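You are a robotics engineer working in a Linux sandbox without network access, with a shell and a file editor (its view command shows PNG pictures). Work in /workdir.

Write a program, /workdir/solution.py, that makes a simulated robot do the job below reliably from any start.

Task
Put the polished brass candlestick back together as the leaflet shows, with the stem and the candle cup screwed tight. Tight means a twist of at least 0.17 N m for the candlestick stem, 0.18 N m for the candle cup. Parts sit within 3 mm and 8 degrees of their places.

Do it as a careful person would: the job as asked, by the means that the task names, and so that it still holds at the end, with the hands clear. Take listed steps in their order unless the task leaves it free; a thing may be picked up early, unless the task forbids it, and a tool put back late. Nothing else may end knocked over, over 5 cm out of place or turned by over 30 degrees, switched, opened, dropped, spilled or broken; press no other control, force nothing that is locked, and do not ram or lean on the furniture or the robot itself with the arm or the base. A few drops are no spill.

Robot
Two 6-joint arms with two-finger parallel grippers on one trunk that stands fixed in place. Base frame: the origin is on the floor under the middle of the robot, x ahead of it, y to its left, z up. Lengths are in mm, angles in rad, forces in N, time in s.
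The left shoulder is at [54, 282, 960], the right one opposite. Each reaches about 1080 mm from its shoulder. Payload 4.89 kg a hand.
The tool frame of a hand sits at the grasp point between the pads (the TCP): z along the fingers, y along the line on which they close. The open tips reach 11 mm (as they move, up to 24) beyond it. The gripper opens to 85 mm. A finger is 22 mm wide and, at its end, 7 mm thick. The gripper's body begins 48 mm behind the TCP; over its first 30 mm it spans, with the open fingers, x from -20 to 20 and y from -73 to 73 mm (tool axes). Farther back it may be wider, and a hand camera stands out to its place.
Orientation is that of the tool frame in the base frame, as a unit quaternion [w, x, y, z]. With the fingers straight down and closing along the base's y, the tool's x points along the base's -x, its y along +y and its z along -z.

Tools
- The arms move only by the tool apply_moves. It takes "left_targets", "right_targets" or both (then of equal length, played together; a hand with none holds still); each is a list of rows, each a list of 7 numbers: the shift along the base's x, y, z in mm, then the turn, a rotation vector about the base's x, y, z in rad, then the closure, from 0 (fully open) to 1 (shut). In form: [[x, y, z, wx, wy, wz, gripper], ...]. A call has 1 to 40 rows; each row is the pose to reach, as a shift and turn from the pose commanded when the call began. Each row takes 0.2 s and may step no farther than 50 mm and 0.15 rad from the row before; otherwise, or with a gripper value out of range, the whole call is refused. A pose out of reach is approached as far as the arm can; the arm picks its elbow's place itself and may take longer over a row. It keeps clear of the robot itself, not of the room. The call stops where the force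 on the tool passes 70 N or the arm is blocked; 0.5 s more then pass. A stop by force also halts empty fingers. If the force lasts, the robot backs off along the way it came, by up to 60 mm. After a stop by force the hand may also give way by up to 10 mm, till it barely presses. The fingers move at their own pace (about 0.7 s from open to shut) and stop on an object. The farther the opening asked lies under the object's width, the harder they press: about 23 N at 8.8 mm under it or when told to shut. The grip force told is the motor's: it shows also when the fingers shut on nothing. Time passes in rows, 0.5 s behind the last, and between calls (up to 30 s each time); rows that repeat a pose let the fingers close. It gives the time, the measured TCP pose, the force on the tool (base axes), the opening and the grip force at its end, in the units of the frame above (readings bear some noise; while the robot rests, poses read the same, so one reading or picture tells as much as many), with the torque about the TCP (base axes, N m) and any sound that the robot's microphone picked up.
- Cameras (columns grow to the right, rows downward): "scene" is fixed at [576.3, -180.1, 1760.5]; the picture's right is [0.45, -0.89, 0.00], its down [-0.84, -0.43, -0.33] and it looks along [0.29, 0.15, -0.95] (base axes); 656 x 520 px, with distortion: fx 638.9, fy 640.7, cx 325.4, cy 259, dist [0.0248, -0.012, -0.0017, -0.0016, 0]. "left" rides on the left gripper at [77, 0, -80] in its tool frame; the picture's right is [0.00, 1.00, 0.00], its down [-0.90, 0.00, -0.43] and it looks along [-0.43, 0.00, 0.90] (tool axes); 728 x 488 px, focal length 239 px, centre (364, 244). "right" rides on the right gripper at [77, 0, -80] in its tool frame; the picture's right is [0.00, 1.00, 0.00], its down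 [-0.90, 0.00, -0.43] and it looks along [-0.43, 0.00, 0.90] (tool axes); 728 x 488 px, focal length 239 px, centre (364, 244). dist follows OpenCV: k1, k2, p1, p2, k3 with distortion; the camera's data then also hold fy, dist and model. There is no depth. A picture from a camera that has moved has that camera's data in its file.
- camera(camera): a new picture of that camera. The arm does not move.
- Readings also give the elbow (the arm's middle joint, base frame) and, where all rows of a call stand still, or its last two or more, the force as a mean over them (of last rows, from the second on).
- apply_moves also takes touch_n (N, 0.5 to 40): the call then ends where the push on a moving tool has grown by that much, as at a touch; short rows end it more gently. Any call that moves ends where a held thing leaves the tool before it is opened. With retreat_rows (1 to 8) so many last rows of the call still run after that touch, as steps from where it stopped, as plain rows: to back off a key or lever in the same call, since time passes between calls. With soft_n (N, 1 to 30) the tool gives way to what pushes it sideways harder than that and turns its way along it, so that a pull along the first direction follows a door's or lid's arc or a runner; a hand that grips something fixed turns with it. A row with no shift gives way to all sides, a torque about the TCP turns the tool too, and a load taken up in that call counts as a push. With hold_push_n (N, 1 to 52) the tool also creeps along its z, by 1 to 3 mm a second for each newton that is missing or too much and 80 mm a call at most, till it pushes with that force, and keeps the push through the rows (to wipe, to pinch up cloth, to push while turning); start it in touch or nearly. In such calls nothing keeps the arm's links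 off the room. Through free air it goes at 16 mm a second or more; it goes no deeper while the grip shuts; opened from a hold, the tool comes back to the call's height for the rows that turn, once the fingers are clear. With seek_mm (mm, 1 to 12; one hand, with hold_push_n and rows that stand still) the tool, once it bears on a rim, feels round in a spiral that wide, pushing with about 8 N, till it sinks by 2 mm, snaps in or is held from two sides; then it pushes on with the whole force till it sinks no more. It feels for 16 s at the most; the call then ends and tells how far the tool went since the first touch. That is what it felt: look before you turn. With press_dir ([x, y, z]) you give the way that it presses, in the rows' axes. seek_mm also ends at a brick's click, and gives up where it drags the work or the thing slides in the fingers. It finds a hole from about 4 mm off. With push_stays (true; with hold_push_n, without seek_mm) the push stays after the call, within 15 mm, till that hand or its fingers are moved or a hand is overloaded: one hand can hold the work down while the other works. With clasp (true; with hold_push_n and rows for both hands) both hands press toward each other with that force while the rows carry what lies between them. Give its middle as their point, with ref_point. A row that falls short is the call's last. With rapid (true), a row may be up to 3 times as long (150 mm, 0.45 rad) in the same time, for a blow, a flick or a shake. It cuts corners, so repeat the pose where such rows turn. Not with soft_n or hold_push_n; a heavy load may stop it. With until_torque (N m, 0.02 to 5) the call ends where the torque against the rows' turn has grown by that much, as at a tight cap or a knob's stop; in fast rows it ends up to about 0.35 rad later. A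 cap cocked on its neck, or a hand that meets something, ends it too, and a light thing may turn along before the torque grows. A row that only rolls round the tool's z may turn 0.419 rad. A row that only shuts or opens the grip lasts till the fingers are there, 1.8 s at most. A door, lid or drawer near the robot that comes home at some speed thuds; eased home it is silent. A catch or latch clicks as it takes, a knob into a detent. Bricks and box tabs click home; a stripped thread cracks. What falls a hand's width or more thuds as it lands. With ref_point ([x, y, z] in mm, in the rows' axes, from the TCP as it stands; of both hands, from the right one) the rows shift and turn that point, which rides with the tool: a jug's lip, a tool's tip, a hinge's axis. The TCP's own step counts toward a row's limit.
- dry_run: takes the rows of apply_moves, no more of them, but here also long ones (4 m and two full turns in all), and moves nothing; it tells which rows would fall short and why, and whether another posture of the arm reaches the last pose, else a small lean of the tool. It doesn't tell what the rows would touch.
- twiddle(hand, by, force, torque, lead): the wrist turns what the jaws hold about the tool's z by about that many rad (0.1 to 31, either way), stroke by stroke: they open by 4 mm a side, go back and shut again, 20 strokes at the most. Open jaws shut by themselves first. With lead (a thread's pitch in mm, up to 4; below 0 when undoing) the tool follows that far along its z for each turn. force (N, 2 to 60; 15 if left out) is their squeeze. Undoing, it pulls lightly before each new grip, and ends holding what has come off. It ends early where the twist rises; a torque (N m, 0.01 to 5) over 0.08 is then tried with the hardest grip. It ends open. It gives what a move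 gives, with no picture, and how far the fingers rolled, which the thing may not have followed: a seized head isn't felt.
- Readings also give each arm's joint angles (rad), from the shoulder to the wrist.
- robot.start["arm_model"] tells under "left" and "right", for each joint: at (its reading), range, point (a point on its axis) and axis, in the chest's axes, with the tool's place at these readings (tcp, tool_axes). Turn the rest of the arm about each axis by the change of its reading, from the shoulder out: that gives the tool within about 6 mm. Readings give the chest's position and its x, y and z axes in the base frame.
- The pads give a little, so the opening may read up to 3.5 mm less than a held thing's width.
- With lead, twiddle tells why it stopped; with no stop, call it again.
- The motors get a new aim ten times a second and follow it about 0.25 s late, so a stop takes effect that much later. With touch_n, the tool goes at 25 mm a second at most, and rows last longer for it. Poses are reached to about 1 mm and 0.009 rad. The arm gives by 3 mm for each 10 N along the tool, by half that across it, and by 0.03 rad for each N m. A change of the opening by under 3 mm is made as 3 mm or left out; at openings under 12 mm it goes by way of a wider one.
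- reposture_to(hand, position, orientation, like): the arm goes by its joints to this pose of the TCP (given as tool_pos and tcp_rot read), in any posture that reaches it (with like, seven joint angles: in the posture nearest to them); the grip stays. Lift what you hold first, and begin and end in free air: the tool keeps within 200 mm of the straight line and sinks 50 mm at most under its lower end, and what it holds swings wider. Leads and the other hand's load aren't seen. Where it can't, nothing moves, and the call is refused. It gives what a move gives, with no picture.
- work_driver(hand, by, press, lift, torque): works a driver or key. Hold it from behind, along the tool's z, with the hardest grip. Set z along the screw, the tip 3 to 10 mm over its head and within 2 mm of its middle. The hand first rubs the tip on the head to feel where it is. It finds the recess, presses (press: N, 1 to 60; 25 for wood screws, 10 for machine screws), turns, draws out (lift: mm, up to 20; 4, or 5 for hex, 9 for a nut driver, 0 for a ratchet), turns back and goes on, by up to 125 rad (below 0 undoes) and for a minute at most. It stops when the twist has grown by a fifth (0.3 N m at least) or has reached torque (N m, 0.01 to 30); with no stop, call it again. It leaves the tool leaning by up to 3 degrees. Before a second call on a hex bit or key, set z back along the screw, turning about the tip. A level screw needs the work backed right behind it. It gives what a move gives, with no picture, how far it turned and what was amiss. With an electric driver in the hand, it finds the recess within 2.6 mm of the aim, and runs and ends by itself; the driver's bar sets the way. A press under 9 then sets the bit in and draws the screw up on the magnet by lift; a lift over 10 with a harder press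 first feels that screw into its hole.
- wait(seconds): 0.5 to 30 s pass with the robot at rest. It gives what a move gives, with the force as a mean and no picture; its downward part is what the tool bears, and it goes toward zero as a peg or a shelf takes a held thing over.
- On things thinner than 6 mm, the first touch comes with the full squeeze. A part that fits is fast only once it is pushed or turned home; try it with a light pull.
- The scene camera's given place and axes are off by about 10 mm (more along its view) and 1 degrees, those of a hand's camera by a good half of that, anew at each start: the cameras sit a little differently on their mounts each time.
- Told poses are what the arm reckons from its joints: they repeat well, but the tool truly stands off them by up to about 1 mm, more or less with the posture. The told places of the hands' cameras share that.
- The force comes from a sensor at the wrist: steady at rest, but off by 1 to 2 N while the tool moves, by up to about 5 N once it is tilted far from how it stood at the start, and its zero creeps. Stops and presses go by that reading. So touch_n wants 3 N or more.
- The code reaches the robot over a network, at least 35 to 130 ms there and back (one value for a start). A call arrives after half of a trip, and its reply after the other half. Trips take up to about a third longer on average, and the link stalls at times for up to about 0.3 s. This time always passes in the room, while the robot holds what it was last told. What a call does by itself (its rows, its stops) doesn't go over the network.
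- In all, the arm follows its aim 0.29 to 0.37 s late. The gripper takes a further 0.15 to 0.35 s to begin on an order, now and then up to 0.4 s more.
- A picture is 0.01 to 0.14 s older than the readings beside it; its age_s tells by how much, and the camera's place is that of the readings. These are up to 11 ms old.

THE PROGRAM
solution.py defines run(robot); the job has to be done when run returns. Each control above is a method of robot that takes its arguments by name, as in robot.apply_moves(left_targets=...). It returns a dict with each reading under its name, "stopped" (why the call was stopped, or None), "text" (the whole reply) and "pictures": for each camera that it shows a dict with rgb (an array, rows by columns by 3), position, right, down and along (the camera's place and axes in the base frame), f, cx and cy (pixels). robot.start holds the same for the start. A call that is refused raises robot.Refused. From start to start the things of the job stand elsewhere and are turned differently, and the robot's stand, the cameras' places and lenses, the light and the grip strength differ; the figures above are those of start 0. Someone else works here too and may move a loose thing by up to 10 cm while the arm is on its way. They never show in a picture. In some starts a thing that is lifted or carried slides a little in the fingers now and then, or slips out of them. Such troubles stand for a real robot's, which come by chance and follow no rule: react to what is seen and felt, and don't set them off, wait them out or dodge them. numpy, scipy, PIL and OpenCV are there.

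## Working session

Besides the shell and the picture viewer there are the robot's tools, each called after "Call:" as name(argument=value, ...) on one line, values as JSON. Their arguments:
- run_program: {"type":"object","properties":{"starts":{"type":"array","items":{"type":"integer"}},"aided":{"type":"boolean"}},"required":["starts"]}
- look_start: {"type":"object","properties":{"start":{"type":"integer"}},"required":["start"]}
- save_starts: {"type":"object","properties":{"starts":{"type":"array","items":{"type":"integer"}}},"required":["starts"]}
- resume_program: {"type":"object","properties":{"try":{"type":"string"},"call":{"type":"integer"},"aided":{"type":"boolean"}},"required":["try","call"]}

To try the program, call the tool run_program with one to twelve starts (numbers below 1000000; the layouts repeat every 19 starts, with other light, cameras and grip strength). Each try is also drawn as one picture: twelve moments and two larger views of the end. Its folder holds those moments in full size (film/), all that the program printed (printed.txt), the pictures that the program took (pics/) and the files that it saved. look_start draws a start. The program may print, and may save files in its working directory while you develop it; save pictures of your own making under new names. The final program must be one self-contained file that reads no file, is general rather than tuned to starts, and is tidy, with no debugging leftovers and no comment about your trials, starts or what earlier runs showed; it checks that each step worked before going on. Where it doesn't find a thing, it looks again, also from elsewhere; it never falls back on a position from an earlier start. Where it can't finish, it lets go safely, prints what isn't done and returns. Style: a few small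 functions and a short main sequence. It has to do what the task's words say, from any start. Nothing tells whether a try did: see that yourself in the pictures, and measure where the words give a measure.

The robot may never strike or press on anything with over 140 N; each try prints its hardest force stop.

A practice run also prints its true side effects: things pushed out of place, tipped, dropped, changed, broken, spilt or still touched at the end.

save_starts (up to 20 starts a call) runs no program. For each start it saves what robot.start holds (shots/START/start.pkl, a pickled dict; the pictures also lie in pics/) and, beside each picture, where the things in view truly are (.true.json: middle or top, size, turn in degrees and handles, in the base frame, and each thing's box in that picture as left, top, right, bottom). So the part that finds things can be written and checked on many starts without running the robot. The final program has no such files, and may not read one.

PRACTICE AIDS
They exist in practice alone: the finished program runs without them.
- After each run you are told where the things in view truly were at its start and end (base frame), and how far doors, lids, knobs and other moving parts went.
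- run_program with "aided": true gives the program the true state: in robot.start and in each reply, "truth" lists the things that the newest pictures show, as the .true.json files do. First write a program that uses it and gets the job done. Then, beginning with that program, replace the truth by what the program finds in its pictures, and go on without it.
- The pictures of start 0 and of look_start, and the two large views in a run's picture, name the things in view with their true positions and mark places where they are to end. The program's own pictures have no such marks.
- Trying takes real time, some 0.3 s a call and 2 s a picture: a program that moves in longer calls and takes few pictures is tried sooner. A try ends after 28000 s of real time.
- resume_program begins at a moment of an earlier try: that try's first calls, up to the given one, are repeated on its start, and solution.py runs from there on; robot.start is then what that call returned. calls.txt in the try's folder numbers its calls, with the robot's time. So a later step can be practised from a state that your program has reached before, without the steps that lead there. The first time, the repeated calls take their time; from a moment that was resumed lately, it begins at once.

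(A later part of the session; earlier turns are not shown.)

```bash
cd /workdir; ls -la . dev runs | head -100; cat dev/base0.py; cat solution.py | head -150
```

```text
.:
total 40
drwxr-xr-x  7 agent agent 4096 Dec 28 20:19 .
drwxr-xr-x 22 root  root  4096 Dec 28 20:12 ..
drwxr-xr-x  2 agent agent 4096 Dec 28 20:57 dev
drwxr-xr-x  2 agent agent 4096 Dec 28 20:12 pics
drwxr-xr-x 22 agent agent 4096 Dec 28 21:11 runs
drwxr-xr-x 21 agent agent 4096 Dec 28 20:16 shots
-rw-r--r--  1 agent agent 5166 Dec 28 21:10 solution.py
drwxr-xr-x  3 agent agent 4096 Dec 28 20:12 start0
-rw-r--r--  1 agent agent  721 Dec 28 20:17 tab.py

dev:
total 36
drwxr-xr-x 2 agent agent 4096 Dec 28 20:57 .
drwxr-xr-x 7 agent agent 4096 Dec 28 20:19 ..
-rw-r--r-- 1 agent agent 3317 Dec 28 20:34 base0.py
-rw-r--r-- 1 agent agent 2687 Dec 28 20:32 cal0.py
-rw-r--r-- 1 agent agent 2018 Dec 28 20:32 cal1.py
-rw-r--r-- 1 agent agent  293 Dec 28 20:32 cal12.pkl
-rw-r--r-- 1 agent agent  662 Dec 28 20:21 mont.py
-rw-r--r-- 1 agent agent 2337 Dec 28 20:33 rect.py
-rw-r--r-- 1 agent agent  487 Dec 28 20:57 rect2.py

runs:
total 88
drwxr-xr-x 22 agent agent 4096 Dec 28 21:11 .
drwxr-xr-x  7 agent agent 4096 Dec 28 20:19 ..
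drwxr-xr-x  3 agent agent 4096 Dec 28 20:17 002_start6
drwxr-xr-x  4 agent agent 4096 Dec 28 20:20 003_start0
drwxr-xr-x  4 agent agent 4096 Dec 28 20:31 004_start12
drwxr-xr-x  4 agent agent 4096 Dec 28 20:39 005_start13
drwxr-xr-x  4 agent agent 4096 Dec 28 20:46 006_start13
drwxr-xr-x  4 agent agent 4096 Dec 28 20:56 007_start13
drwxr-xr-x  4 agent agent 4096 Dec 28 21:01 008_start13
drwxr-xr-x  4 agent agent 4096 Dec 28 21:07 009_start13
drwxr-xr-x  4 agent agent 4096 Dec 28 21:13 010_start1
drwxr-xr-x  4 agent agent 4096 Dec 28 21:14 010_start10
drwxr-xr-x  4 agent agent 4096 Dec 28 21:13 010_start11
drwxr-xr-x  4 agent agent 4096 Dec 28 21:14 010_start14
drwxr-xr-x  4 agent agent 4096 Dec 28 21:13 010_start16
drwxr-xr-x  4 agent agent 4096 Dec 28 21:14 010_start2
drwxr-xr-x  4 agent agent 4096 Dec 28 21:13 010_start3
drwxr-xr-x  4 agent agent 4096 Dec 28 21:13 010_start5
drwxr-xr-x  4 agent agent 4096 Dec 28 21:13 010_start6
drwxr-xr-x  4 agent agent 4096 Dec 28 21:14 010_start7
drwxr-xr-x  4 agent agent 4096 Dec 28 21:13 010_start8
drwxr-xr-x  4 agent agent 4096 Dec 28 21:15 010_start9
import numpy as np, pickle, time
from scipy.spatial.transform import Rotation as Rot
def pose(r,h):
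    q=r[h+'_tcp_rot']; return np.array(r[h+'_tool_pos']),Rot.from_quat([q[1],q[2],q[3],q[0]])
def ori(yaw=0,lean=0,roll=0):
    return Rot.from_euler('z',yaw,degrees=True)*Rot.from_euler('y',180-lean,degrees=True)*Rot.from_euler('z',-roll,degrees=True)
class R:
    def __init__(s,robot):
        s.robot=robot; s.r=robot.start; s.g={'left':0,'right':0}; s.log=[]; s.quiet=False
    def show(s,h,tag=''):
        r=s.r
        if not s.quiet: print(tag,h[0],r[h+'_tool_pos'],r['stopped'],'F',r[h+'_wrist_force'],'M',r[h+'_moment'],'w',r[h+'_grip_width'],r[h+'_finger_force'],'t',r['time_s'], s.extra())
    def extra(s):
        return [l for l in s.r['text'].split('\n') if not l.startswith(('time_s','left_','right_','chest','left joints','right joints'))]
    def go(s,h,p,R=None,g=None,step=45,rest=2,**kw):
        p0,R0=pose(s.r,h)
        if R is None: R=R0
        if g is not None: s.g[h]=g
        d=np.array(p,float)-p0; w=(R*R0.inv()).as_rotvec()
        n=int(max(1,np.ceil(np.linalg.norm(d)/step),np.ceil(np.linalg.norm(w)/0.14)))
        rows=[[*(d*i/n),*(w*i/n),s.g[h]] for i in range(1,n+1)]
        rows+=[rows[-1]]*rest
        rows=[[float(x) for x in r] for r in rows]
        s.r=s.robot.apply_moves(**{h+'_targets':rows},**kw)
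        e=pose(s.r,h)
        s.show(h,'go %s err %s %.2f'%(np.round(p,1),np.round(e[0]-p,1),np.degrees((e[1]*R.inv()).magnitude())))
        return s.r
    def rel(s,h,d,w=(0,0,0),n=1,rest=0,g=None,**kw):
        if g is not None: s.g[h]=g
        d=np.array(d,float); w=np.array(w,float)
        rows=[[*(d*i/n),*(w*i/n),s.g[h]] for i in range(1,n+1)]
        rows+=[rows[-1]]*rest
        rows=[[float(x) for x in r] for r in rows]
        s.r=s.robot.apply_moves(**{h+'_targets':rows},**kw)
        s.show(h,'rel %s %s'%(d,kw))
        return s.r
    def grip(s,h,width):
        return s.rel(h,[0,0,0],g=float(np.clip(1-width/85,0,1)),rest=2)
    def look(s,c,tag=''):
        r=s.robot.camera(camera=c)
        s.log.append(dict(tag=tag,cam=c,pic=r['pictures'][c],truth=r.get('truth'),state={k:v for k,v in s.r.items() if k not in('pictures','truth','text')}))
        if r.get('truth'): s.r=dict(s.r,truth=r['truth'])
        return r
    def T(s,name):
        for t in s.r.get('truth') or []:
            if name in t['name'] and 'board' not in t['name']: return t
    def save(s): pickle.dump(s.log,open('log.pkl','wb'))
def tip(w): return 11+np.sqrt(57.15**2-(w/2-4.9)**2)-43.0
def aim(b,h,target,dist,yaw,lean,tag,roll=0):
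    R_=ori(yaw,lean,roll)
    cam=np.array(target)-dist*R_.apply([-0.431,0,0.902])
    p=cam-R_.apply([77,0,-80])
    b.go(h,p,R_); b.look(h,tag)
def tt(b,*ns):
    for n in ns:
        t=b.T(n); print('   T',n,t and (t['centre'],t['yaw'],t['tilt'],t['foot_top_z']))
def pick(b,h,name,z,w,yaw=0,up=900,off=(0,0),close=0):
    t=b.T(name); c=np.array(t['centre'][:2])+off
    b.go(h,[*c,up],ori(yaw),g=max(0,1-(w+24)/85)); b.look(h,name)
    t=b.T(name); c=np.array(t['centre'][:2])+off
    b.go(h,[*c,z+40],ori(yaw))
    t=b.T(name); c=np.array(t['centre'][:2])+off
    b.go(h,[*c,z],ori(yaw),step=15)
    b.grip(h,close); tt(b,name)
    b.rel(h,[0,0,30],n=3,rest=1)
    b.go(h,[*c,up],ori(yaw)); b.look(h,'held '+name); tt(b,name)
import numpy as np, pickle, time
from scipy.spatial.transform import Rotation as Rot
def pose(r,h):
    q=r[h+'_tcp_rot']; return np.array(r[h+'_tool_pos']),Rot.from_quat([q[1],q[2],q[3],q[0]])
def ori(yaw=0,lean=0,roll=0):
    return Rot.from_euler('z',yaw,degrees=True)*Rot.from_euler('y',180-lean,degrees=True)*Rot.from_euler('z',-roll,degrees=True)
class R:
    def __init__(s,robot):
        s.robot=robot; s.r=robot.start; s.g={'left':0,'right':0}; s.log=[]; s.quiet=False
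    def show(s,h,tag=''):
        r=s.r
        if not s.quiet: print(tag,h[0],r[h+'_tool_pos'],r['stopped'],'F',r[h+'_wrist_force'],'M',r[h+'_moment'],'w',r[h+'_grip_width'],r[h+'_finger_force'],'t',r['time_s'], s.extra())
    def extra(s):
        return [l for l in s.r['text'].split('\n') if not l.startswith(('time_s','left_','right_','chest','left joints','right joints'))]
    def go(s,h,p,R=None,g=None,step=45,rest=2,**kw):
        p0,R0=pose(s.r,h)
        if R is None: R=R0
        if g is not None: s.g[h]=g
        d=np.array(p,float)-p0; w=(R*R0.inv()).as_rotvec()
        n=int(max(1,np.ceil(np.linalg.norm(d)/step),np.ceil(np.linalg.norm(w)/0.14)))
        rows=[[*(d*i/n),*(w*i/n),s.g[h]] for i in range(1,n+1)]
        rows+=[rows[-1]]*rest
        rows=[[float(x) for x in r] for r in rows]
        s.r=s.robot.apply_moves(**{h+'_targets':rows},**kw)
        e=pose(s.r,h)
        s.show(h,'go %s err %s %.2f'%(np.round(p,1),np.round(e[0]-p,1),np.degrees((e[1]*R.inv()).magnitude())))
        return s.r
    def rel(s,h,d,w=(0,0,0),n=1,rest=0,g=None,**kw):
        if g is not None: s.g[h]=g
        d=np.array(d,float); w=np.array(w,float)
        rows=[[*(d*i/n),*(w*i/n),s.g[h]] for i in range(1,n+1)]
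        rows+=[rows[-1]]*rest
        rows=[[float(x) for x in r] for r in rows]
        s.r=s.robot.apply_moves(**{h+'_targets':rows},**kw)
        s.show(h,'rel %s %s'%(d,kw))
        return s.r
    def grip(s,h,width):
        return s.rel(h,[0,0,0],g=float(np.clip(1-width/85,0,1)),rest=2)
    def look(s,c,tag=''):
        r=s.robot.camera(camera=c)
        s.log.append(dict(tag=tag,cam=c,pic=r['pictures'][c],truth=r.get('truth'),state={k:v for k,v in s.r.items() if k not in('pictures','truth','text')}))
        if r.get('truth'): s.r=dict(s.r,truth=r['truth'])
        return r
    def T(s,name):
        for t in s.r.get('truth') or []:
            if name in t['name'] and 'board' not in t['name']: return t
    def save(s): pickle.dump(s.log,open('log.pkl','wb'))
def tip(w): return 11+np.sqrt(57.15**2-(w/2-4.9)**2)-43.0
def aim(b,h,target,dist,yaw,lean,tag,roll=0):
    R_=ori(yaw,lean,roll)
    cam=np.array(target)-dist*R_.apply([-0.431,0,0.902])
    p=cam-R_.apply([77,0,-80])
    b.go(h,p,R_); b.look(h,tag)
def tt(b,*ns):
    for n in ns:
        t=b.T(n); print('   T',n,t and (t['centre'],t['yaw'],t['tilt'],t['foot_top_z']))
def pick(b,h,name,z,w,yaw=0,up=900,off=(0,0),close=0):
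    t=b.T(name); c=np.array(t['centre'][:2])+off
    b.go(h,[*c,up],ori(yaw),g=max(0,1-(w+24)/85)); b.look(h,name)
    t=b.T(name); c=np.array(t['centre'][:2])+off
    b.go(h,[*c,z+40],ori(yaw))
    t=b.T(name); c=np.array(t['centre'][:2])+off
    b.go(h,[*c,z],ori(yaw),step=15)
    b.grip(h,close); tt(b,name)
    b.rel(h,[0,0,30],n=3,rest=1)
    b.go(h,[*c,up],ori(yaw)); b.look(h,'held '+name); tt(b,name)
def run(robot):
    b=R(robot); b.quiet=True
    for h,n,z,w,yaw in [('left','collar',771.7,46,0),('left','stem',813,24,0),('right','bracket',775,23,None),('left','pan',769.3,58,0),('right','cup',786,31,0),('left','altar',818,20,0)]:
        s=1 if h=='left' else -1
        b.go(h,[680,s*280,980],ori(0),g=0); b.look(h)
        t=b.T(n)
        if t is None or t['tilt']>3 or np.hypot(t['centre'][0]-60,t['centre'][1]-s*420)>885: print('skip',n); continue
        others=[np.array(b.T(k)['centre'][:2]) for k in ('stem','altar','butterfly') if k!=n and b.T(k)]
        if min([np.linalg.norm(o-t['centre'][:2]) for o in others]+[999])<85: print('skip near',n); continue
        off=np.zeros(2)
        if yaw is None:
            yaw=(t['yaw']+90+90)%180-90; a=np.radians(t['yaw']+90); off=-20.5*np.array([np.cos(a),np.sin(a)])
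        for k in range(3):
            c=np.array(b.T(n)['centre'][:2])+off
            b.go(h,[*c,[920,z+40,z][k]],ori(yaw),g=1-(w+20)/85)
        b.grip(h,0)
        def rel():
            t=b.T(n); p,_=pose(b.r,h)
            return (t and ([int(round(x)) for x in np.array(t['centre'])-p],t['tilt']),b.r[h+'_grip_width'],b.r[h+'_finger_force'])
        out=[rel()]
        for p in ([*c,z+30],[*c,950],[700,0,950],[700,0,940],[700,0,930],[700,0,950],[*c,950],[*c,z+20]):
            b.go(h,p,ori(yaw)); out.append(rel())
            if b.extra(): print('   !!',n,np.round(p),b.extra(),out[-1],b.r['time_s'])
            if b.r[h+'_grip_width']<w-8: break
        ch=[(i,o) for i,o in enumerate(out) if i==0 or not o[0] or not out[i-1][0] or np.abs(np.array(o[0][0])-out[i-1][0][0]).max()>1 or abs(o[0][1]-out[i-1][0][1])>1]
        print(n,ch, b.r['time_s'])
        if b.r[h+'_grip_width']>w-8: b.rel(h,[0,0,-24],n=6,touch_n=4)
        b.grip(h,w+16); b.rel(h,[0,0,130],n=3)
        b.go(h,[600,s*330,1000],ori(0))
```

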